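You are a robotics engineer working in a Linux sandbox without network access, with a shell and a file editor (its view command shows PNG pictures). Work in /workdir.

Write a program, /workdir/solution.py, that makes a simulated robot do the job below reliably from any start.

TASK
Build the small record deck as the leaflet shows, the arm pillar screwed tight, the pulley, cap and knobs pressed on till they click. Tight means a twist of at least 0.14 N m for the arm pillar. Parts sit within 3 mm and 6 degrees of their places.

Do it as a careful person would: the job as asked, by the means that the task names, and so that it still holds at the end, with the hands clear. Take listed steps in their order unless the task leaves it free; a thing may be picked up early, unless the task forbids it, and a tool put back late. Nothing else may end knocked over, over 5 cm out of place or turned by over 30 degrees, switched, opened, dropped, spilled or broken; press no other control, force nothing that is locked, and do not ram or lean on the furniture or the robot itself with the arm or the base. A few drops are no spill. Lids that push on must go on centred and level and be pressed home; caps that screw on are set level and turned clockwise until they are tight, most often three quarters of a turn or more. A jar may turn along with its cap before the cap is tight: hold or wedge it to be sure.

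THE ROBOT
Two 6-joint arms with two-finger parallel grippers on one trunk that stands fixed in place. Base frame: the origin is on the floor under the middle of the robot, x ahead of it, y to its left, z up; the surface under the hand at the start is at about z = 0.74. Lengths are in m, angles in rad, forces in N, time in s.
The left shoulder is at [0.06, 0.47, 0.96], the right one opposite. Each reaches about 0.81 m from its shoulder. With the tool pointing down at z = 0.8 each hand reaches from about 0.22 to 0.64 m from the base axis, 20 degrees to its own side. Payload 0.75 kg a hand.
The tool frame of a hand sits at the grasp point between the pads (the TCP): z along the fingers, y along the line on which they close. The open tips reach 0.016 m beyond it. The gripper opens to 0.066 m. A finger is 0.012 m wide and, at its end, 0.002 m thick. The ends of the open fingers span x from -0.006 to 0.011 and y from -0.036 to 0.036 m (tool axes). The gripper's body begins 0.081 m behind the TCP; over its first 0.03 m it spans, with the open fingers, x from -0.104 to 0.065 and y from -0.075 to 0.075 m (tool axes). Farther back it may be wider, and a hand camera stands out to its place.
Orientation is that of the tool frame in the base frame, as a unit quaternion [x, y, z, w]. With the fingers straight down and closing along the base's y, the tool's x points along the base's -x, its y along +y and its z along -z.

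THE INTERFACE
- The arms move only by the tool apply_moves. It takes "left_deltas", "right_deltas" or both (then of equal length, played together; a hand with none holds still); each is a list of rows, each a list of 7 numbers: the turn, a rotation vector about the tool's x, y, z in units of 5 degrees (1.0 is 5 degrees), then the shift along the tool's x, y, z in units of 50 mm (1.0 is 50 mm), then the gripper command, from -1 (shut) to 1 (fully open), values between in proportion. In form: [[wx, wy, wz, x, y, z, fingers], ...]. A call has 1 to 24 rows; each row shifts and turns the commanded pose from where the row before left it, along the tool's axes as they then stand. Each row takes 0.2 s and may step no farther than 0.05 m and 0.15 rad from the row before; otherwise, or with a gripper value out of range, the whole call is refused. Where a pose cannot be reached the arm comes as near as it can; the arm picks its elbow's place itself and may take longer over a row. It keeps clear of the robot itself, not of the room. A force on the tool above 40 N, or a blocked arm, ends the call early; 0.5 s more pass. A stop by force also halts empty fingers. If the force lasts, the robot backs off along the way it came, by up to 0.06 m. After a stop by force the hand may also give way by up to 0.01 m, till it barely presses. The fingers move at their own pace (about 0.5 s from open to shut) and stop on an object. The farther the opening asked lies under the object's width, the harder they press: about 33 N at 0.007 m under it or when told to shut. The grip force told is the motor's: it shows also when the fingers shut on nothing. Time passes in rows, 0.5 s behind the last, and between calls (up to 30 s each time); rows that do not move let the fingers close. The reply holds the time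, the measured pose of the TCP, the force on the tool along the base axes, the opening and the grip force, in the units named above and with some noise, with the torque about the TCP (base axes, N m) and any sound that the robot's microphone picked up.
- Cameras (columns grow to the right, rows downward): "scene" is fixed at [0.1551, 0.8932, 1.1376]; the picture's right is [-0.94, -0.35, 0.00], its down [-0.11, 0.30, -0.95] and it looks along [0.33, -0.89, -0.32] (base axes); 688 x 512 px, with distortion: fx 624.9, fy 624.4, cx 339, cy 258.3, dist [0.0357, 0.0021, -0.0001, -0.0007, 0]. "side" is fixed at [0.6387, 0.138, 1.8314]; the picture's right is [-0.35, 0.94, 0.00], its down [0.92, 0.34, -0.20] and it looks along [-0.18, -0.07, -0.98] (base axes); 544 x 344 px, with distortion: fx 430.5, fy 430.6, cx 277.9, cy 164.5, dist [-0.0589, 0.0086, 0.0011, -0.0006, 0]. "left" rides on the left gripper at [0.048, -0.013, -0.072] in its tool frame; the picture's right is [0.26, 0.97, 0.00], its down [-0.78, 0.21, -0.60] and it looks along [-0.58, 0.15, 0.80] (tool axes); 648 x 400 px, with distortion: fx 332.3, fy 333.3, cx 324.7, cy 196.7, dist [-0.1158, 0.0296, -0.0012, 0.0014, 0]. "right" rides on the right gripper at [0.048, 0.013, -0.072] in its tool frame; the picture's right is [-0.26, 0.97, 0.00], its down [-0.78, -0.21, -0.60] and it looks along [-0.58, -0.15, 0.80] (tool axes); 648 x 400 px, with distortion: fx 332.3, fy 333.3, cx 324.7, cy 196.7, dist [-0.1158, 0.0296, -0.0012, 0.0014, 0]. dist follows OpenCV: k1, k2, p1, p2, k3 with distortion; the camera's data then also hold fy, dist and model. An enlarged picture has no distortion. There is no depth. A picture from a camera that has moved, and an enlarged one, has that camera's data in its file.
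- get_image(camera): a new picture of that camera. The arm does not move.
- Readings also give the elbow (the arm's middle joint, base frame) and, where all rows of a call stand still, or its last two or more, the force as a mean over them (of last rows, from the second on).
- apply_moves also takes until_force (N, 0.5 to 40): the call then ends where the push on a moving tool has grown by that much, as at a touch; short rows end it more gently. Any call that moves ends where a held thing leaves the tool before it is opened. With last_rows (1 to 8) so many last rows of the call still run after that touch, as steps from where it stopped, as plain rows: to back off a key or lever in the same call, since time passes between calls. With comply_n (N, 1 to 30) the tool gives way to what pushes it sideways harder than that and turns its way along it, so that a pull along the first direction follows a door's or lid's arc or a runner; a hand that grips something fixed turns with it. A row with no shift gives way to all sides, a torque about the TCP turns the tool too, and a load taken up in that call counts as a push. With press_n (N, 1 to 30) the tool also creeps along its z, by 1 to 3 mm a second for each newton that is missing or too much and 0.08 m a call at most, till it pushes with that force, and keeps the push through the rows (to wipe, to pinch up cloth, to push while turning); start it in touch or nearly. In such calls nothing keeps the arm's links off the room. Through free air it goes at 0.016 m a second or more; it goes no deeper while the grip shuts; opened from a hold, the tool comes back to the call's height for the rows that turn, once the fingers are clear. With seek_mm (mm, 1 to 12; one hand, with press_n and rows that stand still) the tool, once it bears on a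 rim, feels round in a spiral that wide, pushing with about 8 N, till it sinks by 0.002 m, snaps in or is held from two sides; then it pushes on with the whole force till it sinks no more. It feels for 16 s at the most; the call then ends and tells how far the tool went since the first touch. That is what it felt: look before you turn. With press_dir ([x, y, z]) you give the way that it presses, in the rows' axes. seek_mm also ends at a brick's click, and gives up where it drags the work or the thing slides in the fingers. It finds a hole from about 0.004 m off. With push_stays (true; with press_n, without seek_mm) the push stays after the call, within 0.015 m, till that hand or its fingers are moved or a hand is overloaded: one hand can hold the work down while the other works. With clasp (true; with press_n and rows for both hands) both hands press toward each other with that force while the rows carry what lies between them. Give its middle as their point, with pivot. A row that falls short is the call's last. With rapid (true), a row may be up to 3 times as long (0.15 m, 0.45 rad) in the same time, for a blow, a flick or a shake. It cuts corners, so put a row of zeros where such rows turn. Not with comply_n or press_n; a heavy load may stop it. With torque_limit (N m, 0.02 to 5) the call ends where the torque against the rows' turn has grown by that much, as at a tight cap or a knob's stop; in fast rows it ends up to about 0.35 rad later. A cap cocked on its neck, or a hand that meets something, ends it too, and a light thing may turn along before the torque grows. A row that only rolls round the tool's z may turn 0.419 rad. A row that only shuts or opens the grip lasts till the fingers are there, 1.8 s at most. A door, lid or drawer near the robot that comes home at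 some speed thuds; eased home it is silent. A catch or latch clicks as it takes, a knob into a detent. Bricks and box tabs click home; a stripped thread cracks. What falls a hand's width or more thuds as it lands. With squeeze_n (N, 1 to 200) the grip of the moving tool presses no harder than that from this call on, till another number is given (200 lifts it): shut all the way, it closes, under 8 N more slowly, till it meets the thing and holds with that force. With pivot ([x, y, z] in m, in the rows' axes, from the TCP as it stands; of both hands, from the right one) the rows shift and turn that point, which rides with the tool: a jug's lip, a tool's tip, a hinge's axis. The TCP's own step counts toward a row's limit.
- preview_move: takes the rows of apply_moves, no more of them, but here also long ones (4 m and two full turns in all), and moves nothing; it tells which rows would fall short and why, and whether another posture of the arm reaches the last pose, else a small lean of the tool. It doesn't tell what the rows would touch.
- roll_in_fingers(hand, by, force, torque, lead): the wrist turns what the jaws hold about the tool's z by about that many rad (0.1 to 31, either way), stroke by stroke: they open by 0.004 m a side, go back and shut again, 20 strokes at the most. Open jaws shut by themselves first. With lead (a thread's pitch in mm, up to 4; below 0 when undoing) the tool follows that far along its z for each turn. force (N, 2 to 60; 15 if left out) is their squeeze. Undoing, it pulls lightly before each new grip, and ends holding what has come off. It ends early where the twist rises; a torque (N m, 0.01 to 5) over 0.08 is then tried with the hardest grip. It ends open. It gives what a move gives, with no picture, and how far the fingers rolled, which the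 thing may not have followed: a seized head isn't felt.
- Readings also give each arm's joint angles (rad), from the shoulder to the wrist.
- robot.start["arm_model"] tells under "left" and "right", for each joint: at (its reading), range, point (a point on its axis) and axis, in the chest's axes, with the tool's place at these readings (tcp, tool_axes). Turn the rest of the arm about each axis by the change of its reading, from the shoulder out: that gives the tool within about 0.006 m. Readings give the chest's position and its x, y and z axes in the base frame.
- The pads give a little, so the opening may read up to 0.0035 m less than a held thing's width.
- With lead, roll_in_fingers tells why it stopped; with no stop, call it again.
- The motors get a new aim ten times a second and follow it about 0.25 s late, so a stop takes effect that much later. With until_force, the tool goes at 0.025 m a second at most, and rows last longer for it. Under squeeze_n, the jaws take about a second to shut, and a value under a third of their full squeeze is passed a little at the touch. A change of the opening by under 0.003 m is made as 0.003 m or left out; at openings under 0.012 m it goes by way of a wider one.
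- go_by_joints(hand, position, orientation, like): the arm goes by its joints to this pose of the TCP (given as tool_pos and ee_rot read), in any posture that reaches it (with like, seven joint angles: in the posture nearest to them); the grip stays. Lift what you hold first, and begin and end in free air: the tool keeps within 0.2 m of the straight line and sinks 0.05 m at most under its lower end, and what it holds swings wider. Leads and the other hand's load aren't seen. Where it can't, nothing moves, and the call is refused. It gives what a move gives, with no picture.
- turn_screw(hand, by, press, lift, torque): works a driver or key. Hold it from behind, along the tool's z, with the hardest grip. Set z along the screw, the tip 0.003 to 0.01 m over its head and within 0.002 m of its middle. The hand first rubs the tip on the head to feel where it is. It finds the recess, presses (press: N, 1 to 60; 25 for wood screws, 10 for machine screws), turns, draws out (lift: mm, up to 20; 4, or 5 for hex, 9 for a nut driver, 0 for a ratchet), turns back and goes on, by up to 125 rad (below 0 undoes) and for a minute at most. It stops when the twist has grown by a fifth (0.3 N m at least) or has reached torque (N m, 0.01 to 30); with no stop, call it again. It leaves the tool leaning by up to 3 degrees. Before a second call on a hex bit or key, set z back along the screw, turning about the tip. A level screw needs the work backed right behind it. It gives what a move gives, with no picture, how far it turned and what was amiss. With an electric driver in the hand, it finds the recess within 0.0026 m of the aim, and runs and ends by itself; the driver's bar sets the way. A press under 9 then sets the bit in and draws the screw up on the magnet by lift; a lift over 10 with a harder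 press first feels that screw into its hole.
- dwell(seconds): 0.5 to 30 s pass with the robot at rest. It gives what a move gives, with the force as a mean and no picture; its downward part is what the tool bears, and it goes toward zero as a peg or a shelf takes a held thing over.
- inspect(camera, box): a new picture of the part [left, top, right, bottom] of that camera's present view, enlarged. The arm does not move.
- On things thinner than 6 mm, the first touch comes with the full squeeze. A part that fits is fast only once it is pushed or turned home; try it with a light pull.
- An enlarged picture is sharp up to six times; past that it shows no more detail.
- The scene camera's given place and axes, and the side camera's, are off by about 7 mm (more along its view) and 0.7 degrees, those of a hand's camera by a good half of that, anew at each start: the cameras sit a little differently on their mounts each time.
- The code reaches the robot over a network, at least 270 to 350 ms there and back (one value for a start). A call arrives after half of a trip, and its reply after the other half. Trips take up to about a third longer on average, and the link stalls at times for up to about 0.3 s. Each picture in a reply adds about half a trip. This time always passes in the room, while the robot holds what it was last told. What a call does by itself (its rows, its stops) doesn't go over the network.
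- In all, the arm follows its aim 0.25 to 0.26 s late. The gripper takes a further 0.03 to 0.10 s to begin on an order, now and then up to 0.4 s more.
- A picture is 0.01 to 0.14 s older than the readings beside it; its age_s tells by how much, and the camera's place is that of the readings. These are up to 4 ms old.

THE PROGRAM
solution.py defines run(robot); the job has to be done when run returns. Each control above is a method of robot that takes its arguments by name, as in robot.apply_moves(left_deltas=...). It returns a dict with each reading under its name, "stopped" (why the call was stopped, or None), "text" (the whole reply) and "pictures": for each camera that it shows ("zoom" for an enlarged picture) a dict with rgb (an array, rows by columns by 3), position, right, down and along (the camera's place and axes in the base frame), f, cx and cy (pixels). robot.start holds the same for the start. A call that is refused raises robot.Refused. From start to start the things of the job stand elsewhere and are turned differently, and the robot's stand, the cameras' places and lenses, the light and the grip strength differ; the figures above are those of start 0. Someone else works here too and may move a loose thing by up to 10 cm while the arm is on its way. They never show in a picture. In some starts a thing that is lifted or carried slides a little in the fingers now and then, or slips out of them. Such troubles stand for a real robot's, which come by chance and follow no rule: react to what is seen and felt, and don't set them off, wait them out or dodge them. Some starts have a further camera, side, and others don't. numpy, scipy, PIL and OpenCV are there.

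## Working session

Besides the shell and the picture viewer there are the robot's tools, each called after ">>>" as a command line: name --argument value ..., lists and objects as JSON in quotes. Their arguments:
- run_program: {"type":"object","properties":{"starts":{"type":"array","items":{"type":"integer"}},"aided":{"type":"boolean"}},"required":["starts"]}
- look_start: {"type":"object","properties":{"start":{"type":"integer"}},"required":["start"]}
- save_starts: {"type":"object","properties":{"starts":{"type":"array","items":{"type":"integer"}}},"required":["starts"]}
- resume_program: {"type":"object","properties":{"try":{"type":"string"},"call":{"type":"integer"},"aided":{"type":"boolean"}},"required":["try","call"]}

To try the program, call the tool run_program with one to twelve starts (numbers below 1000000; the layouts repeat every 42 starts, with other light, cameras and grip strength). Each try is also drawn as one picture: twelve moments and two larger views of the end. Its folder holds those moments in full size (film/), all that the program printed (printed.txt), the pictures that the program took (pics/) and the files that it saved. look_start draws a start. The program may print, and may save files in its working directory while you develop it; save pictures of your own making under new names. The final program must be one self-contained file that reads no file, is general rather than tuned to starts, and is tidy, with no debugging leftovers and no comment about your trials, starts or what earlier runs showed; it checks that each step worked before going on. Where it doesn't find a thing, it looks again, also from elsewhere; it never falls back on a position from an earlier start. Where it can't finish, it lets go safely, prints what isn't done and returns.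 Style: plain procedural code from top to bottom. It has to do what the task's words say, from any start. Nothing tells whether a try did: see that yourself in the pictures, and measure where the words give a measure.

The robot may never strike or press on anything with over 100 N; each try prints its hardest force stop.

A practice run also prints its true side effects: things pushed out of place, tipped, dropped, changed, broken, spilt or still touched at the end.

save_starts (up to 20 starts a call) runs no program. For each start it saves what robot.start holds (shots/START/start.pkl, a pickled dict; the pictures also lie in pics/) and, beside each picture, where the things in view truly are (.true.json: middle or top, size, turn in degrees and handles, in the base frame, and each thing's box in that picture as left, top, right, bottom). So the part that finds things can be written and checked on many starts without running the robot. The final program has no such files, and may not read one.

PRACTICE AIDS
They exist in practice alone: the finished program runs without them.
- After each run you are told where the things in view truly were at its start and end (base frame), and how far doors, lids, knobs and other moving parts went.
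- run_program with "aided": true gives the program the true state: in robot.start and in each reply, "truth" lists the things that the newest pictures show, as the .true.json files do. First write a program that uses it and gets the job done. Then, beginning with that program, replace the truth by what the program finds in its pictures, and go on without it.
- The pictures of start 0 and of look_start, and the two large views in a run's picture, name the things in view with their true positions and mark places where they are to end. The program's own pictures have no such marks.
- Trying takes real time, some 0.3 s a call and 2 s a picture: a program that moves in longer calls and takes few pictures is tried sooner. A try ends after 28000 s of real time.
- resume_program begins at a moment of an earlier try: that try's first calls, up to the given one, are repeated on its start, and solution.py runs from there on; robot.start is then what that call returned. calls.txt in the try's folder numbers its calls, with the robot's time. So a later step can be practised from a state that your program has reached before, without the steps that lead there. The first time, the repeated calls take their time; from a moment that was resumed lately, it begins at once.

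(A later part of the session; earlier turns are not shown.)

```bash
cd /workdir && cp -r src src_037 && rm -rf runs/037_*/n runs/037_*/pics runs/037_*/ck_*.pkl runs/037_*/dev.pkl && python3 final.py && wc -l solution.py && cat final.py && cat src/a_geometry.py src/d_arms.py src/e_room.py src/h_parts.py
```

```text
2571 lines; unused: [] longest 136
2571 solution.py
"""Builds the clean solution.py from the sources."""
import glob, re, ast, sys
src=''
for f in sorted(glob.glob('/workdir/src/[a-w]_*.py')):
    src+=('\n\n' if src else '')+open(f).read().strip('\n')+'\n'
tree=ast.parse(src); lines=src.split('\n'); drop=set()
def dev(node):
    if isinstance(node,ast.Expr) and isinstance(node.value,ast.Call) and getattr(node.value.func,'id','')=='note': return True
    if isinstance(node,ast.Assign) and isinstance(node.targets[0],ast.Attribute) and node.targets[0].attr=='fit': return True
    if isinstance(node,ast.If) and not node.orelse and all(dev(n) for n in node.body): return True
    return False
for node in ast.walk(tree):
    if isinstance(node,ast.stmt) and dev(node): drop|=set(range(node.lineno-1,node.end_lineno))
out='\n'.join(l for i,l in enumerate(lines) if i not in drop)
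ast.parse(out); assert 'note(' not in out and 'true_of' not in out
open(sys.argv[1] if len(sys.argv)>1 else '/workdir/solution.py','w').write(out)
names=[n.name for n in ast.parse(out).body if isinstance(n,(ast.FunctionDef,ast.ClassDef))]
names+=[m.id for n in ast.parse(out).body if isinstance(n,ast.Assign) for t in n.targets for m in ast.walk(t) if isinstance(m,ast.Name)]
print(out.count('\n'),'lines; unused:',[n for n in names if len(re.findall(r'\b%s\b'%n,out))<2 and n!='run'],'longest',max(map(len,out.split('\n'))))
"""Builds the small record deck with two arms.

Every part is found and measured by fitting its edges to the hand cameras' pictures.
Poses are 4 x 4 matrices; lengths are in metres unless a name says mm.
"""
import re
from types import SimpleNamespace

import cv2
import numpy as np
from scipy.spatial import ConvexHull
from scipy.spatial.transform import Rotation

# ---------------------------------------------------------------- geometry

MM = 0.001
DEG = np.pi / 180
EX, EY, EZ = np.eye(3)


def unit(v):
    v = np.asarray(v, float)
    return v / np.maximum(np.linalg.norm(v, axis=-1, keepdims=True), 1e-12)


def norm(v):
    return float(np.linalg.norm(v))


def wrap(angle):
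    return (angle + np.pi) % (2 * np.pi) - np.pi


def rot(vector):
    return cv2.Rodrigues(np.array(vector, float))[0]


def rotvec(R):
    return Rotation.from_matrix(R).as_rotvec()


def angle_between(a, b):
    return float(np.arccos(np.clip(unit(a) @ unit(b), -1, 1)))


def swing(a, b):
    """The smallest rotation that takes direction a to direction b."""
    axis = np.cross(a, b)
    if norm(axis) < 1e-9:
        axis = np.cross(a, (0.6, 0.48, 0.64))
    return rot(unit(axis) * angle_between(a, b))


def frame(p=(0, 0, 0), R=None):
    T = np.eye(4)
    T[:3, 3] = p
    if R is not None:
        T[:3, :3] = R
    return T


END_FOR_END = np.diag([-1.0, -1, 1, 1])


def inv(T):
    return frame(-T[:3, :3].T @ T[:3, 3], T[:3, :3].T)


def carry(T, points):
    return np.asarray(points) @ T[:3, :3].T + T[:3, 3]


def shifted(T, shift):
    return frame(T[:3, 3] + shift, T[:3, :3])


def nudged(T, twist):
    return frame(T[:3, 3] + twist[:3], rot(twist[3:]) @ T[:3, :3])


def turned_about(T, point, angle):
    """The pose turned about the vertical through a point."""
    return frame(point, rot(EZ * angle)) @ frame(-point) @ T


def twist_between(A, B):
    """The shift and turn, in the outer frame's axes, that take pose A to pose B."""
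    return np.r_[B[:3, 3] - A[:3, 3], rotvec(B[:3, :3] @ A[:3, :3].T)]


def heading(v):
    return float(np.arctan2(v[1], v[0]))



# ---------------------------------------------------------------- the arms' geometry and its errors
# Joint vectors are (waist, shoulder, elbow, forearm roll, wrist pitch, wrist roll), signed as the right arm reads them.

SHOULDERS = {"left": np.array([0.06, 0.47, 0.96]), "right": np.array([0.06, -0.47, 0.96])}
JOINT_SIGNS = {"left": np.array([-1, 1, 1, -1, 1, -1]), "right": np.ones(6)}
UPPER_ARM, FOREARM, HAND = np.array([0.05955, 0, 0.3]), 0.3, 0.1998
TOOL_AXES = np.array([[0, 0, 1], [0, 1, 0], [-1, 0, 0]])
# Usable ranges: they leave out the stretched elbow and the straight wrist.
JOINT_LOW, JOINT_HIGH = np.array([-1.7, -1.2, 0.45, -2.4, 0.3, -2.9]), np.array([1.7, 1.17, 2.85, 2.4, 1.95, 2.9])

# The calibration holds, for each arm, six joint offsets, five joints' give under gravity and a twist of the tool;
# then the plinth's x, y, z and heading. These are the spreads before anything is seen.
ARM_SPREADS = np.r_[0.03, 0.015, 0.015, 0.06, 0.06, 0.08, [0.006] * 5, [1.5 * MM] * 3, [0.3 * DEG] * 3]
PLINTH_SPREADS = np.array([0.03, 0.03, 0.003, 0.2])
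PLINTH_STATE = slice(2 * len(ARM_SPREADS), None)
TABLE_HEIGHT = 0.74

S = SimpleNamespace()  # All that is known of the robot and the job.


class Setback(Exception):
    """Something did not go as intended; the step is tried again."""


def chain(arm, q):
    """The tool's pose, and the joints' axes and points, at these joint angles."""
    waist = rot(EZ * q[0])
    upper = waist @ rot(EY * q[1])
    fore = upper @ rot(EY * (q[2] - np.pi / 2))
    wrist = fore @ rot(EX * q[3]) @ rot(EY * q[4])
    elbow_at = arm.shoulder + upper @ UPPER_ARM
    wrist_at = elbow_at + fore[:, 0] * FOREARM
    tool = frame(wrist_at + wrist[:, 0] * HAND, wrist @ rot(EX * q[5]) @ TOOL_AXES)
    axes = np.array([EZ, waist[:, 1], waist[:, 1], fore[:, 0], wrist[:, 1], wrist[:, 0]])
    return tool, axes, np.array([arm.shoulder] * 2 + [elbow_at] + [wrist_at] * 3)


def joints_for(arm, T):
    """The joint angles for one tool pose or a stack of them; a pose too far away gives a stretched elbow."""
    wrist = T[..., :3, 3] - T[..., :3, 2] * HAND - arm.shoulder
    waist, out = np.arctan2(wrist[..., 1], wrist[..., 0]), np.hypot(wrist[..., 0], wrist[..., 1])
    span, upper = np.hypot(out, wrist[..., 2]), norm(UPPER_ARM)
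    rise = np.arctan2(wrist[..., 2], out) + np.arccos(
        np.clip((upper ** 2 + span ** 2 - FOREARM ** 2) / (2 * upper * span), -1, 1))
    slope = np.arctan2(wrist[..., 2] - upper * np.sin(rise), out - upper * np.cos(rise))
    shoulder = np.arctan2(UPPER_ARM[2], UPPER_ARM[0]) - rise
    along = np.stack([np.cos(waist) * np.cos(slope), np.sin(waist) * np.cos(slope), np.sin(slope)], -1)
    across = np.stack([-np.sin(waist), np.cos(waist), 0 * waist], -1)
    M = np.stack([along, across, np.cross(along, across)], -2) @ T[..., :3, :3] @ TOOL_AXES.T
    return np.stack([waist, shoulder, np.pi / 2 - slope - shoulder, np.arctan2(M[..., 1, 0], -M[..., 2, 0]),
                     np.arccos(np.clip(M[..., 0, 0], -1, 1)), np.arctan2(M[..., 0, 1], M[..., 0, 2])], -1)


def joints_at(arm, T, near):
    """Sharpens coarsely read joint angles with a pose that was read beside them."""
    tool, axes, points = chain(arm, near)
    weights = np.r_[[1 / (0.05 * MM)] * 3, [1 / 0.001] * 3]
    slopes = np.c_[np.cross(axes, tool[:3, 3] - points), axes].T * weights[:, None]
    return near + np.linalg.solve(slopes.T @ slopes + np.eye(6) / 0.001 ** 2,
                                  slopes.T @ (twist_between(tool, T) * weights))


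def gravity_levers(arm, q):
    """The load of gravity on each joint but the waist, as a share of the usual."""
    tool, axes, points = chain(arm, q)
    lever = carry(tool, (-0.015, 0, -0.11)) - points
    return (lever[:, 0] * axes[:, 1] - lever[:, 1] * axes[:, 0])[1:] / (0.4, 0.3, 0.06, 0.06, 0.015)


def joint_errors(arm, q, calibration):
    own = calibration[arm.state]
    return own[:6] + np.r_[0, own[6:11] * gravity_levers(arm, q)]


def tool_error(arm, calibration):
    return nudged(np.eye(4), calibration[arm.state][11:])


def true_tool(arm, q=None, calibration=None):
    """Where the tool really is when the joints read q."""
    q = arm.q if q is None else q
    calibration = S.calibration if calibration is None else calibration
    return chain(arm, q + joint_errors(arm, q, calibration))[0] @ tool_error(arm, calibration)


def reading_for(arm, T):
    """What the joints must read for the tool really to be at T."""
    q = joints_for(arm, T @ inv(tool_error(arm, S.calibration)))
    return q - joint_errors(arm, q - S.calibration[arm.state][:6], S.calibration)


def within_reach(arm, T, margin=0.0):
    q = joints_for(arm, T) - S.calibration[arm.state][:6]
    return ((q > JOINT_LOW + margin) & (q < JOINT_HIGH - margin)).all(-1)


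def plinth_pose(calibration=None):
    x, y, z, turn = (S.calibration if calibration is None else calibration)[PLINTH_STATE]
    return frame((x, y, z), rot(EZ * turn))


# ---------------------------------------------------------------- free space
# The room is a map of heights on a millimetre grid, in three versions with growing margins round the things.

EXACT, TIGHT, ROOMY = 0, 1, 2
MAP_CORNER, MAP_SIZE = np.array([-0.1, -0.9]), (1100, 1800)


def cells(points):
    return np.round((points[..., :2] - MAP_CORNER) / MM).astype(np.int32)


def raise_ground(ground, corners):
    spots = cv2.convexHull(np.ascontiguousarray(cells(corners)[:, ::-1]))[:, 0]
    low, high = np.clip(spots.min(0), 0, None), np.clip(spots.max(0) + 1, 0, None)
    patch = ground[low[1]:high[1], low[0]:high[0]]
    if patch.size:
        np.maximum(patch, cv2.fillConvexPoly(np.zeros_like(patch), spots - low, float(corners[:, 2].max())), out=patch)


def bodies(without=()):
    """The shapes and poses of all that is known to stand on the table."""
    fixed = [] if S.board is None else [(BOARD, S.board), (HOLDERS, S.board), (SHAPES["plinth"], plinth_pose())]
    return fixed + [(part.shape, pose_of(part)) for part in S.parts
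                    if part.pose is not None and not any(part is other for other in without)]


def pose_of(part):
    """A mounted part's pose is kept in the plinth's frame."""
    return plinth_pose() @ part.pose if part.mounted else part.pose


def ground_map(things):
    """Heights of the table, the robot's stand, the leaflet behind the board and the given things."""
    ground = np.full(MAP_SIZE, TABLE_HEIGHT, np.float32)
    raise_ground(ground, np.array([(x, y, 0.85) for x in (-0.1, 0.185) for y in (-0.9, 0.9)]))
    for shoulder in SHOULDERS.values():
        raise_ground(ground, shoulder + np.array([(x, y, 0.04) for x in (-0.1, 0.1) for y in (-0.1, 0.1)]))
    if S.board is None:
        raise_ground(ground, np.array([(x, y, 0.85) for x in (0.2, 0.8) for y in (-0.7, 0.7)]))
    board = frame((0.44, 0, TABLE_HEIGHT + BOARD_THICKNESS), rot(EZ * -np.pi / 2)) if S.board is None else S.board
    for back in np.arange(0, 0.16, 0.008):
        raise_ground(ground, carry(board, [(x, y, 1.8 * back - 0.008) for x in (-0.3, 0.3) for y in (0.195 + back, 0.6)]))
    for shape, T in things:
        for solid in shape.solids:
            raise_ground(ground, carry(T, solid.corners))
    discs = [cv2.getStructuringElement(cv2.MORPH_ELLIPSE, (n, n)) for n in (5, 17)]
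    return np.array([ground, cv2.dilate(ground, discs[0]), cv2.dilate(ground, discs[1]) + 4 * MM])


def fixed_ground():
    """Heights of the table, the board, the tone arm's pedestal, the plinth and the platter on it, drawn in at their edges."""
    ground = np.full(MAP_SIZE, S.board[2, 3] - BOARD_THICKNESS, np.float32)
    raise_ground(ground, carry(S.board, BOARD.corners))
    raise_ground(ground, carry(S.board, HOLDERS.solids[0].corners))
    raise_ground(ground, carry(plinth_pose(), SHAPES["plinth"].solids[0].corners))
    for part in S.parts:
        if part.name == "platter" and part.mounted:
            raise_ground(ground, carry(pose_of(part), part.shape.solids[1].corners))
    return cv2.erode(ground, np.ones((5, 5)))


def height_at(ground, points):
    spots = np.clip(cells(points), 0, np.array(MAP_SIZE) - 1)
    return ground[spots[..., 0], spots[..., 1]]


def skin(shape, spacing):
    """Points on the surfaces of a shape's solids, about `spacing` apart."""
    points = []
    for solid in shape.solids:
        for a, b, c in solid.corners[ConvexHull(solid.corners).simplices]:
            n = int(max(norm(a - b), norm(b - c), norm(c - a)) / spacing * 1.5) + 1
            i, j = np.triu_indices(n + 1)
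            points.append(a + np.outer(j / n, b - a) + np.outer(i / n, c - b))
    points = np.vstack(points)
    points = points[np.argsort(-np.linalg.norm(points - points.mean(0), axis=1))]
    return points[np.unique(np.round(points / spacing), axis=0, return_index=True)[1]]


BODY_SKIN = skin(GRIPPER_BODY, 14 * MM)
FINGER_SKIN = np.r_[[p for p in skin(fingers(0), 3.5 * MM) if p[2] > -12 * MM],
                    [p for p in skin(fingers(0), 9 * MM) if p[2] <= -12 * MM]]


def hand_points(gap):
    """Points on the gripper, and for each the least map that it must clear: the exact one near the finger tips."""
    points = np.r_[FINGER_SKIN + np.outer(np.sign(FINGER_SKIN[:, 1]), EY * gap / 2), BODY_SKIN]
    return points, np.where(points[:, 2] < -25 * MM, TIGHT, EXACT)


def clearance(ground, T, points, maps):
    """The least height of the points over the ground, for one pose or a stack of them."""
    placed = points @ np.swapaxes(T[..., :3, :3], -1, -2) + T[..., None, :3, 3]
    spots = np.clip(cells(placed), 0, np.array(MAP_SIZE) - 1)
    return (placed[..., 2] - ground[maps, spots[..., 0], spots[..., 1]]).min(-1)


# ---------------------------------------------------------------- the parts, their places and the ways to hold them
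# A grip is (middle, closing axis, width) in the part's frame. A grasp is a tool pose in that frame. A stance is a way
# in which the part can lie on level ground.

UPRIGHT, INVERTED, LYING, SIDEWAYS = np.eye(3), rot(EX * np.pi), rot(EX * np.pi / 2), rot(EY * np.pi / 2)
GRASP_TILTS = np.array([0, 10, 18, 25, 32, 38, 42, 45, 48, 54, 65, 78, 90]) * DEG
PAD_POINTS = np.array([(3, 0, 4), (3.3, 0, 8), (3.6, 0, 11)]) * MM
FINGER_ROOM = 12 * MM
PEDESTAL = cylinder(20, -12, 0, "green")  # The tone arm waits on a stand as wide as its hub; the fingers must stay above it.


def grasps_of(solids, grips):
    grasps = []
    tilts = np.unique(wrap(np.r_[GRASP_TILTS, -GRASP_TILTS, np.pi - GRASP_TILTS, np.pi + GRASP_TILTS]).round(6))
    for middle, closing, width in grips:
        points = hand_points(width * MM + FINGER_ROOM / 2)[0]
        first = -EY if abs(closing[2]) > 0.5 else -EZ
        for tilt in tilts if closing[2] == 0 else [0]:
            along = rot(closing * tilt) @ first
            R = np.c_[np.cross(closing, along), closing, along]
            for shallow, pad in enumerate(PAD_POINTS):
                T = frame(np.array(middle) * MM - R @ pad, R)
                if not hidden(solids, carry(T, points), T[:3, 3] - 5 * along, -0.7 * MM).any():
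                    grasps.append((T, width * MM, 0.06 * shallow ** 1.5))
    poses, widths, costs = (np.array(column) for column in zip(*grasps))
    return SimpleNamespace(poses=poses, widths=widths, costs=costs)


def make_part(name, label, colour, seat, depth, grips, stances, turns=36, two_faced=False, base=None, way=-EZ, mouth=(0, 0, 0),
              fastening=None):
    """`seat` is the part's final pose in the frame of its base (a part's name, or else the plinth). It gets there by
    sliding `depth` millimetres along `way`, `mouth` first. It looks the same after any of `turns` equal turns."""
    shape = SHAPES[name]
    middle = (shape.corners.min(0) + shape.corners.max(0)) / 2
    symmetries = [frame(R=rot(EZ * 2 * np.pi * n / turns)) for n in range(turns)]
    if two_faced:
        symmetries += [T @ frame(2 * middle, INVERTED) for T in symmetries]
    grasps = grasps_of(shape.solids + (PEDESTAL.solids if name == "arm" else []), grips)
    return SimpleNamespace(
        name=name, label=label, colour=colour, core=max(shape.solids, key=lambda solid: np.ptp(solid.corners, axis=0).prod()),
        shape=shape, middle=middle, skin=skin(shape, (8 if name == "platter" else 5) * MM), seat=seat, depth=depth * MM,
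        radius=np.linalg.norm(shape.corners - middle, axis=1).max(), grasps=grasps, stances=stances,
        symmetries=np.array(symmetries), round=turns > 4, two_faced=two_faced, base=base, way=way, mouth=np.array(mouth) * MM,
        fastening=fastening, stands=name not in ("spindle", "rest"), level=way[2] == 0,
        pose=None, mounted=False, fastened=False, done=False, last_seen=None, not_at=[], places=None, move=None,
        mishaps=np.zeros((2, len(grasps.poses))), efforts=0, doubts=0, vain_searches=0, looked_ahead=False)


def seat_at(place, height=0, R=None):
    return frame((np.array(place) + EZ * height) * MM, R)


def round_grips(height, width, length):
    return [((0, 0, height), EY, width)] + [((0, 0, length / 2), way, length) for way in (EZ, -EZ)]


def both_ways(middle, closing, width):
    return [(middle, closing, width), (middle, -closing, width)]


def list_parts():
    """The parts in the leaflet's order."""
    any_way = (UPRIGHT, INVERTED, LYING)
    box_ways = (UPRIGHT, SIDEWAYS, SIDEWAYS.T, INVERTED, LYING, LYING.T)
    hub_grips = [grip for turn in (-22, 0, 22) for grip in both_ways((0, 0, 11), rot(EZ * turn * DEG) @ EX, 22)]
    return [
        make_part("pulley", "motor pulley", "brass", seat_at(MOTOR_SHAFT, 1.5), 9.5, round_grips(9, 14, 15), any_way,
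                  fastening="click"),
        make_part("idler", "idler wheel", "red", seat_at(IDLER_POST, 3.2), 13, round_grips(7.5, 40, 12), (UPRIGHT, LYING),
                  two_faced=True),
        make_part("spindle", "spindle", "metal", seat_at(BEARING, -22), 22, [((0, 0, 34), EY, 28)], (LYING, UPRIGHT)),
        make_part("platter", "platter", "cork", seat_at(BEARING, 4), 26, [((0, 0, 30), EY, 37)], (UPRIGHT,), mouth=(0, 0, 16)),
        make_part("rest", "arm rest", "cream", seat_at(SOCKET, -13), 13,
                  [((0, aside, 31), EX, 18) for aside in (0, -3, 3)] + [((0, 0, 31), EY, 12)], (LYING, SIDEWAYS, UPRIGHT), turns=2),
        make_part("pillar", "arm pillar", "black", seat_at(STUD, 0.2), 13.8, [((0, 0, 14), EY, 26)], (UPRIGHT, LYING),
                  fastening="screw"),
        make_part("arm", "tone arm", "metal", seat_at(STUD, 24.2), 25, hub_grips, (UPRIGHT,), turns=1),
        make_part("cap", "pivot cap", "orange", seat_at((0, 0, 16)), 9, round_grips(8, 19, 14), any_way, base="arm",
                  fastening="click"),
        make_part("headshell", "headshell", "black", seat_at((0, -115.5, -6.8)), 13,
                  both_ways((0, -3, 14), EX, 16) + both_ways((0, 0, 13), EY, 30), box_ways,
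                  turns=1, base="arm", way=EY, mouth=(0, 15, 14)),
        make_part("counterweight", "counterweight", "metal", seat_at((0, 25.5, 8), R=LYING.T), 23.5,
                  [((0, 0, 0), EY, 24), ((0, 0, 0), EZ, 18)], (LYING, UPRIGHT), two_faced=True, base="arm", way=-EY,
                  mouth=(0, 0, -9)),
        *[make_part("knob", label, "cream", seat_at(shaft, 2), 10, round_grips(9, 22, 16), any_way, fastening="click")
          for label, shaft in zip(("speed knob", "volume knob"), KNOB_SHAFTS)],
        make_part("weight", "record weight", "brass", seat_at((0, 0, 34)), 10, round_grips(9, 40, 16), any_way, base="platter")]


def part_named(name):
    return next(part for part in S.parts if part.name == name)


def base_pose(part):
    return plinth_pose() if part.base is None else pose_of(part_named(part.base))


def run_in(part):
    """The straight move that takes the part from clear of its seat into it."""
    return base_pose(part)[:3, :3] @ part.way * (part.depth + 0.008)


def resting(part, R, place):
    """The part's pose when it lies turned like this with its middle over a place on the ground."""
    return frame(place - np.r_[(R @ part.middle)[:2], (part.shape.corners @ R[2]).min()], R)


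def headings(part, stance, count):
    """The stance turned about the vertical, as far as that makes a difference."""
    return [stance] if part.round and abs(stance[2, 2]) > 0.9 else [
        rot(EZ * 2 * np.pi * n / count) @ stance for n in range(count)]
```

```bash
cd /workdir && cat src/i_planning.py src/l_fastening.py src/m_room.py
```

```text
# ---------------------------------------------------------------- planning
# A part goes to its seat in one grasp, or by way of put-downs that let it change hands or be turned over.

BACK_OFF, LIFT = 0.035, 0.04
FAIR_COST = 1.2


def list_liberties():
    """Ways of bending a grasp in a tight place, the mildest first: (cost, change of the tool's pose, finger room)."""
    pad = frame(PAD_POINTS[1])
    turns = [(0, np.zeros(3))] + [(angle / 12, axis * angle * side * DEG) for side in (-1, 1)
                                  for axis, angle in ((EX, 10), (EZ, 14), (EX, 18), (EX, 26))]
    return sorted([(cost + 0.2 * abs(aside) + 0.2 * back + 0.05 * (12 - room),
                    frame((aside * MM, 0, -back * MM)) @ pad @ frame(R=rot(turn)) @ inv(pad), room * MM)
                   for cost, turn in turns for aside in (0, -2.5, 2.5) for back in (0, 2.5) for room in (12, 6)],
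                  key=lambda liberty: liberty[0])


LIBERTIES = list_liberties()


def reach_margin(arm, T):
    q = joints_for(arm, T) - S.calibration[arm.state][:6]
    return np.minimum(q - JOINT_LOW, JOINT_HIGH - q).min(-1)


def moved(poses, shifts):
    poses = poses.copy()
    poses[..., :3, 3] += shifts
    return poses


def tool_costs(arm, tools, gap, ground, approach):
    """What speaks against each of these tool poses, which the held part reaches by the move `approach`."""
    costs, live = np.full(len(tools), np.inf), np.flatnonzero(tools[:, 2, 2] < -0.35)
    stages = np.array([tools[live], moved(tools[live], -BACK_OFF * tools[live, :3, 2]), moved(tools[live], -approach)])
    margin = np.minimum(reach_margin(arm, stages).min(0), reach_margin(arm, moved(stages[2], EZ * 0.01)))
    points, maps = hand_points(gap)
    good = margin > 0
    for every in (12, 1):
        good[good] = clearance(ground, stages[:, good], points[::every], maps[::every]).min(0) > 0.3 * MM
    free = clearance(ground, stages[:, good], points, maps + 1).min(0)
    costs[live[good]] = (0.25 * (1 + stages[0, good, 2, 2]) + 4 * np.clip(0.25 - margin[good], 0, None) ** 2
                         + np.interp(free, np.array([-20, -2, 0, 3]) * MM, (1.0, 0.6, 0.2, 0))
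                         + 0.02 * np.abs(joints_for(arm, stages[0, good])[:, 5]))
    return costs


def grasp_costs(part, grasps, pose, ground, approach=-EZ * LIFT, liberty=LIBERTIES[0]):
    """For each arm and grasp: the least cost of holding the part at this pose, and the tool pose that has it."""
    tools = pose @ part.symmetries @ (grasps.poses @ liberty[1])[:, None]
    costs = np.zeros((len(S.arms),) + tools.shape[:2])
    for n, arm in enumerate(S.arms):
        for width in set(grasps.widths):
            alike = tools[grasps.widths == width]
            costs[n, grasps.widths == width] = tool_costs(
                arm, alike.reshape(-1, 4, 4), width + liberty[2], ground, approach).reshape(alike.shape[:2])
    return costs.min(2) + liberty[0], tools[np.arange(len(tools)), costs.argmin(2)]


def seat_costs(part, grasps, ground):
    """The costs of holding the part at its seat; a hand that lies nearly flat can't guide it straight down."""
    costs, tools = grasp_costs(part, grasps, base_pose(part) @ part.seat, ground, run_in(part))
    return 2 * costs + np.interp(-tools[..., 2, 2], (0.45, 0.55), (0 if part.level else 1.3, 0)), tools


def free_spots(part, ground):
    """Level places with room for the part, first those that both arms reach best."""
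    spots = []
    for height in (S.board[2, 3], plinth_pose()[2, 3]):
        room = cv2.distanceTransform((np.abs(ground[EXACT] - height) < 0.7 * MM).astype(np.uint8), cv2.DIST_L2, 5) * MM
        grid = np.argwhere(room[::8, ::8] > min(part.radius, 0.04) + 0.008) * 8
        spots.append(np.c_[grid * MM + MAP_CORNER, np.full(len(grid), height), np.minimum(room[tuple(grid.T)], 0.07)])
    spots, chosen = np.vstack(spots), []
    if not len(spots):
        raise Setback("there is no room to put it down")
    distances = np.array([np.linalg.norm(spots[:, :2] - arm.shoulder[:2], axis=1) for arm in S.arms])
    for unease in [distances.max(0)] * 4 + [np.abs(own - 0.5) for own in distances] * 2:
        unease = unease - 1.5 * spots[:, 3]
        for spot in chosen:
            unease = unease + (np.linalg.norm(spots[:, :3] - spot, axis=1) < 0.05)
        chosen.append(spots[unease.argmin(), :3])
    return chosen


def stop_overs(part, ground):
    """The poses in which the part may be set down, each with the cost of getting from there to the seat, and that
    cost for each arm and grasp with the part in the hand."""
    places = []
    for spot in free_spots(part, ground):
        for stance in part.stances:
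            for R in headings(part, stance, 12) if stance is not UPRIGHT or part.stands else []:
                pose = resting(part, R, spot)
                if clearance(ground, pose, part.skin, ROOMY) > -5 * MM:
                    places.append(SimpleNamespace(pose=pose, risk=1.3 if part.round and abs(R[2, 2]) < 0.5 else 1.0,
                                                  costs=grasp_costs(part, part.grasps, pose, ground)[0]))
    ahead = seat_costs(part, part.grasps, ground)[0]
    for _ in range(4):
        for place in places:
            place.ahead = place.risk + (place.costs + ahead + part.grasps.costs).min()
            ahead = np.minimum(ahead, place.costs + place.ahead)
    return places, ahead


def plan_pick(part, to_seat=True):
    """The arm, tool pose and grasp with which the best way to the seat begins, or else just the easiest;
    None if there is no way."""
    ground, pose, best = ground_map(bodies([part])), pose_of(part), None
    ahead, places = (seat_costs(part, part.grasps, ground)[0], None) if to_seat else (0 * part.mishaps, [])
    if not np.isfinite(ahead).any():
        return None
    for liberty in LIBERTIES:
        start, tools = grasp_costs(part, part.grasps, pose, ground, run_in(part) if part.mounted else -EZ * LIFT, liberty)
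        start = start + part.grasps.costs + part.mishaps
        if places is None and (start + ahead).min() > FAIR_COST:
            places, ahead = stop_overs(part, ground)
        n, grasp = np.unravel_index((start + ahead).argmin(), ahead.shape)
        if (start + ahead)[n, grasp] < (best.cost if best else np.inf):
            held = inv(tools[n, grasp] @ inv(liberty[1])) @ pose
            best = SimpleNamespace(arm=S.arms[n], tool=tools[n, grasp], grasp=grasp, part_in_hand=held, width=part.grasps.widths[grasp],
                                   room=liberty[2], cost=(start + ahead)[n, grasp], own_cost=start[n, grasp], places=places)
        if best and best.own_cost < liberty[0] + 0.6:
            break
    return best


def plan_place(arm, places):
    """Where the held part goes next: the tool's pose, and whether that is at the part's seat. None if nowhere."""
    part, n, ground = arm.held, S.arms.index(arm), ground_map(bodies())
    grasps = SimpleNamespace(poses=inv(arm.grasp)[None], widths=np.array([arm.gap]))
    costs, tools = seat_costs(part, grasps, ground)
    options = [(costs[n, 0], tools[n, 0], True)]
    if costs[n, 0] > FAIR_COST:
        for place in places or stop_overs(part, ground)[0]:
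            costs, tools = grasp_costs(part, grasps, place.pose, ground)
            options.append((costs[n, 0] + min(place.ahead, 20), tools[n, 0], False))
    cost, tool, final = min(options, key=lambda option: option[0])
    return (tool, final) if np.isfinite(cost) else None


# ---------------------------------------------------------------- pressing and screwing

PRESSING_FORCES = (10, 14) + (17,) * 7 + (21,) * 8 + (25,) * 8
THREAD_PITCH = 1.25 * MM
TIGHT_TWIST = 0.14  # N m


def plan_press(part):
    """The arm and the tool pose for pressing on the middle of the part's top, and the point of the tips that does it."""
    top, ground = carry(pose_of(part), part.middle) + EZ * part.middle[2], ground_map(bodies([part]))
    ways, options = [(turn, tilt) for tilt in GRASP_TILTS[:10] for turn in np.arange(-0.9, 1, 0.3)], []
    for arm in S.arms:
        turns = [tool_turned(heading(top - arm.shoulder) + turn, tilt) for turn, tilt in ways]
        tips = [FINGER_TIP - EX * np.clip(30 * R[2, 0], -5, 5) * MM for R in turns]
        tools = np.array([frame(top - R @ tip, R) for R, tip in zip(turns, tips)])
        costs = tool_costs(arm, moved(tools, -EZ * 2 * MM), 0, ground, -EZ * 0.02) + [abs(turn) * tilt for turn, tilt in ways]
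        options.append((costs.min(), arm, tools[costs.argmin()], tips[costs.argmin()]))
    cost, arm, tool, tip = min(options, key=lambda option: option[0])
    if not np.isfinite(cost):
        raise Setback("it cannot be reached for pressing")
    return arm, tool, tip


def touch_top(arm, tool, tip):
    """Sets the shut finger tips lightly on the middle of the part's top."""
    go(arm, shifted(tool, EZ * 0.015))
    must(glide(arm, shifted(tool, EZ * 0.006), stride=0.008))
    close_in(arm, tool, tip, -EZ, 1 * MM, 0.8 * MM, 2.5 * MM)
    stalls = 0
    for _ in range(6):
        across, short = miss_of(arm, tool, tip, -EZ)
        must(nudge(arm, tip, 0.6 * across * (short > -0.5 * MM) - EZ * (max(short, 0) + 1.5 * MM), -EZ, free=False))
        stalls += short < 1 * MM and short - miss_of(arm, tool, tip, -EZ)[1] < 0.4 * MM
        note('touch', None, None, [], np.r_[force_on(arm), (carry(true_tool(arm), tip) - carry(tool, tip)) * 1000])
        if stalls > 1 or (short < 1 * MM and force_on(arm)[2] > 3.5):
            return


def rock_home(part, arm, tip):
    """Presses ever harder till there is a click. A part only clicks while it stands straight, and a slanted hand
    cocks it, so the tips rock it to and fro, less hard than would make them slip."""
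    start, way = carry(true_tool(arm), tip), 1 if part.efforts % 2 else -1
    outward, aside = unit((start - arm.shoulder) * (1, 1, 0)), np.zeros(3)
    slant = true_tool(arm)[:3, 2] @ outward
    for force in PRESSING_FORCES:
        pressed = lean(arm, aside - EZ * force, tip)
        drift = (carry(true_tool(arm), tip) - start) * (1, 1, 0)
        note('press', None, None, [], np.r_[force, aside @ outward, force_on(arm), np.r_[drift @ outward, np.cross(outward, drift)[2], carry(true_tool(arm), tip)[2] - start[2]] * 1000, 0])
        if not pressed or part.fastened or norm(drift) > 4.5 * MM or norm(force_on(arm)) > 36:
            return
        aside = aside - 1000 * (drift - outward * (drift @ outward))
        if drift @ outward * way > 0.9 * MM or aside @ outward * way > (0.4 + 0.5 * slant * way) * force:
            aside, way = aside - outward * way * 7, -way
        elif force > PRESSING_FORCES[0]:
            aside = aside + outward * way * 3.5


def press_home(part):
    """Presses on the part's top with the shut finger tips, to make it click."""
    arm, tool, tip = plan_press(part)
    arm.opening = 0
    touch_top(arm, tool, tip)
    rock_home(part, arm, tip)
    lean(arm, np.zeros(3), tip)
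    withdraw(arm, shifted(true_tool(arm), EZ * 0.015))
    loosen_plinth(0.7 * MM, 0.25 * DEG)
    S.plinth_sure = False


def plan_stroke(part):
    """The grasp that lets a hand turn the mounted part farthest clockwise in one stroke."""
    pose, ground, count = pose_of(part), ground_map(bodies([part])), len(part.symmetries)
    pose = frame(pose[:3, 3])
    tools, best = pose @ part.symmetries[::-1] @ part.grasps.poses[:, None], None
    for arm in S.arms:
        costs = tool_costs(arm, tools.reshape(-1, 4, 4), part.grasps.widths[0] + FINGER_ROOM, ground, -EZ * 0.005)
        fine, joints = costs.reshape(-1, count) < 0.45, joints_for(arm, tools)
        linked = fine & np.roll(fine, -1, 1) & (np.abs(np.roll(joints, -1, 1) - joints).max(2) < 0.45)
        runs = np.cumprod([np.roll(linked, -n, 1) for n in range(count // 2)], axis=0).sum(0)
        worth = runs * (1.2 - tools[:, :, 2, 2] - 3 * part.grasps.costs[:, None])
        grasp, first = np.unravel_index(worth.argmax(), worth.shape)
        if runs[grasp, first] > 1 and (best is None or worth.max() > best.worth):
            best = SimpleNamespace(arm=arm, tool=tools[grasp, first], width=part.grasps.widths[0], room=FINGER_ROOM,
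                                   part_in_hand=inv(tools[grasp, first]) @ pose, worth=worth.max(),
                                   angle=runs[grasp, first] * 2 * np.pi / count)
    return best


def is_tight(twists):
    """Whether the twist lies well enough above that of the free turning: clearly, or after it had begun to rise."""
    rises = np.array(twists) - np.median(twists[:-2] + [0.04] * 3)
    return rises[-1] > TIGHT_TWIST + (0.03 if max(rises[-3:-1], default=0) > 0.1 else 0.07)


def screw_tight(part, short):
    """Turns the part clockwise, stroke by stroke, till the twist says that it is tight."""
    move, twists = plan_stroke(part), []
    if move is None:
        raise Setback("there is no room to turn it")
    note('stroke', part, None, [], (move.arm.name, move.angle / DEG, angle_between(move.tool[:3, 2], -EZ) / DEG))
    arm, S.plinth_sure, sinking = move.arm, False, THREAD_PITCH * move.angle / (2 * np.pi)
    angles = np.linspace(0, move.angle, 3 * int(np.ceil(move.angle / 0.8)) + 1)[1:]
    for _ in range(int((max(short, 0) + 1.5 * THREAD_PITCH) / sinking) + 1):
        grip(part, move)
        first, middle = shifted(true_tool(arm), -EZ * 1.5 * MM), (true_tool(arm) @ arm.grasp)[:3, 3]
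        for piece_of_turn in np.reshape([reading_for(arm, turned_about(first, middle, -angle)) for angle in angles], (-1, 3, 6)):
            must(follow(arm, piece_of_turn, free=False))
            twists.append(S.reading[arm.name + "_moment"][2])
            if is_tight(twists):
                break
        note('turn', part, None, [], (twists[-len(angles) // 3:], [(t['centre'], t['yaw']) for t in true_of('pillar')]))
        drift = np.r_[(true_tool(arm) @ arm.grasp)[:2, 3], middle[2] - sinking] - pose_of(part)[:3, 3]
        part.pose, move.tool = inv(plinth_pose()) @ shifted(pose_of(part), drift), shifted(move.tool, drift)
        let_go(arm)
        if is_tight(twists):
            break
    loosen_plinth(2.5 * MM, 1 * DEG)
    part.fastened = is_tight(twists)


# ---------------------------------------------------------------- making room
# Where the plinth stands so that a part or its seat is out of reach, it is drawn aside by one of its bare posts.

FEET = np.array([(x, y, 0) for x in (-122, 122) for y in (-82, 82)]) * MM
MOST_SHIFT, MOST_TURN = 0.04, 20 * DEG
POST = SimpleNamespace(symmetries=np.array([np.eye(4), END_FOR_END]),
                       grasps=grasps_of(cylinder(3, -10, 0, "metal").solids, [((0, 0, -3.5), EX, 6)]))


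def place_plinth(pose):
    S.calibration[PLINTH_STATE] = *pose[:3, 3], heading(pose[:3, 0])


def dragged(pose, post, shift):
    """The plinth's pose after this point of it has been drawn along, with its four feet sliding."""
    for _ in range(8):
        lever = pose[:3, :3] @ post
        turn = np.cross(lever, shift / 8)[2] / (FEET[0] @ FEET[0] + lever @ lever)
        pose = shifted(turned_about(pose, carry(pose, post), turn), shift / 8)
    return pose


def overhang(pose):
    """How far the outermost foot of the plinth would stand beyond the board's edge."""
    return (np.abs(carry(inv(S.board) @ pose, FEET)) - BOARD.corners.max(0))[:, :2].max()


def possible_drags():
    """The ways of drawing the plinth that a hand can make, which leave it on the board, clear of all else
    and near where it first stood."""
    pose, ground = plinth_pose(), ground_map(bodies())
    floor = ground_map(bodies()[:2] + [(part.shape, part.pose) for part in S.parts if part.pose is not None and not part.mounted])
    outline_points, drags = skin(SimpleNamespace(solids=SHAPES["plinth"].solids[:1]), 5 * MM), []
    for part in S.parts:
        post = part.seat[:3, 3] + EZ * part.depth
        for angle in np.arange(0, 2 * np.pi, np.pi / 8) if part.name in ("idler", "pillar", "knob") and not part.mounted else ():
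            way = rot(EZ * angle) @ EX
            costs, tools = grasp_costs(POST, POST.grasps, frame(carry(pose, post), rot(EZ * angle)), ground)
            for distance in np.arange(0.01, 0.085, 0.01):
                end = dragged(pose, post, way * distance)
                change = twist_between(S.first_plinth, end)
                reached = [np.where(reach_margin(arm, moved(own, way * (distance + 0.01))) > 0.05, 0, np.inf)
                           for arm, own in zip(S.arms, tools)]
                efforts = costs + POST.grasps.costs + reached
                if (not np.isfinite(efforts).any() or norm(change[:2]) > MOST_SHIFT or abs(change[5]) > MOST_TURN
                        or overhang(end) > max(overhang(pose), -0.01)
                        or height_at(floor[ROOMY], carry(end, outline_points)).max() > S.board[2, 3] + 6 * MM):
                    break
                n, grasp = np.unravel_index(efforts.argmin(), efforts.shape)
                drags.append(SimpleNamespace(arm=S.arms[n], tool=inv(pose) @ tools[n, grasp], post=post, way=way,
                                             distance=distance, end=end, cost=efforts.min() + 4 * distance))
    return drags


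def awkwardness(part, plinth):
    """How hard the part would be to take up and to seat with the plinth at this pose."""
    now = plinth_pose()
    place_plinth(plinth)
    ground = ground_map(bodies([part]))
    cost = seat_costs(part, part.grasps, ground)[0].min()
    if np.isfinite(cost) and part.pose is not None:
        cost += min(grasp_costs(part, part.grasps, pose_of(part), ground, liberty=liberty)[0].min() for liberty in LIBERTIES[:40:8])
    place_plinth(now)
    return cost


def stranded_knob(part):
    """A knob whose seat is all but out of reach, while the post that this part is about to cover can still be drawn."""
    if part.name not in ("pillar", "knob") or part.looked_ahead:
        return None
    part.looked_ahead, ground = True, ground_map(bodies())
    return next((knob for knob in S.parts if knob.name == "knob" and not knob.mounted
                 and seat_costs(knob, knob.grasps, ground)[0].min() > FAIR_COST), None)


def grip_post(arm, tool):
    """Shuts the fingers on a post of the plinth. One view leaves its distance in doubt, so after a miss they go farther."""
    arm.width = POST.grasps.widths[0]
    arm.opening = arm.width + FINGER_ROOM
    go(arm, backed(plinth_pose() @ tool, BACK_OFF))
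    sight_plinth(shot(arm), mounted_things())
    S.plinth_sure = False
    for farther in (0, 3 * MM, 5.5 * MM):
        reach_for(arm, plinth_pose() @ tool @ frame(farther * unit(PAD_POINTS[1] - arm.mount[:3, 3])), FINGER_ROOM)
        set_fingers(arm, 0)
        note('post', None, None, [], (farther, arm.gap))
        if arm.gap > 2 * MM:
            return
        let_go(arm)
    raise Setback("the fingers have missed the plinth's post")


def drag_plinth(drag):
    """Draws the plinth along in short steps, pulling harder where it sticks and less where it runs ahead."""
    arm, point, force = drag.arm, PAD_POINTS[1], 6
    grip_post(arm, drag.tool)
    start = true_tool(arm)
    goal, short = shifted(start, drag.way * drag.distance), drag.distance
    for _ in range(40):
        step = min(short, 6 * MM)
        aim = reading_for(arm, shifted(goal, -drag.way * (short - step))) + strain_for(arm, drag.way * force, point)
        if short < 4 * MM or force > 26 or arm.gap < 2 * MM or not follow(arm, np.array([aim] * 2), free=False):
            break
        short, before = miss_of(arm, goal, point, drag.way)[1], short
        force = max(force + min(600 * (step - before + short), 2.5), 0)
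        note('drag', None, None, [], np.r_[force, short * 1000, miss_of(arm, goal, point, drag.way)[0] * 1000, force_on(arm), arm.gap * 1000])
    place_plinth(dragged(plinth_pose(), drag.post, (carry(true_tool(arm), point) - carry(start, point)) * (1, 1, 0)))
    loosen_plinth(5 * MM, 2 * DEG)
    let_go(arm)
    find_plinth()


def make_room(part):
    costs = [(drag.cost + 2 * awkwardness(part, drag.end), drag) for drag in possible_drags()]
    cost, drag = min(costs, key=lambda pair: pair[0], default=(np.inf, None))
    if not np.isfinite(cost):
        raise Setback("no hand can bring it to its place")
    note('room', part, None, [], (drag.arm.name, drag.post, drag.way, drag.distance, drag.cost, cost))
    drag_plinth(drag)
```

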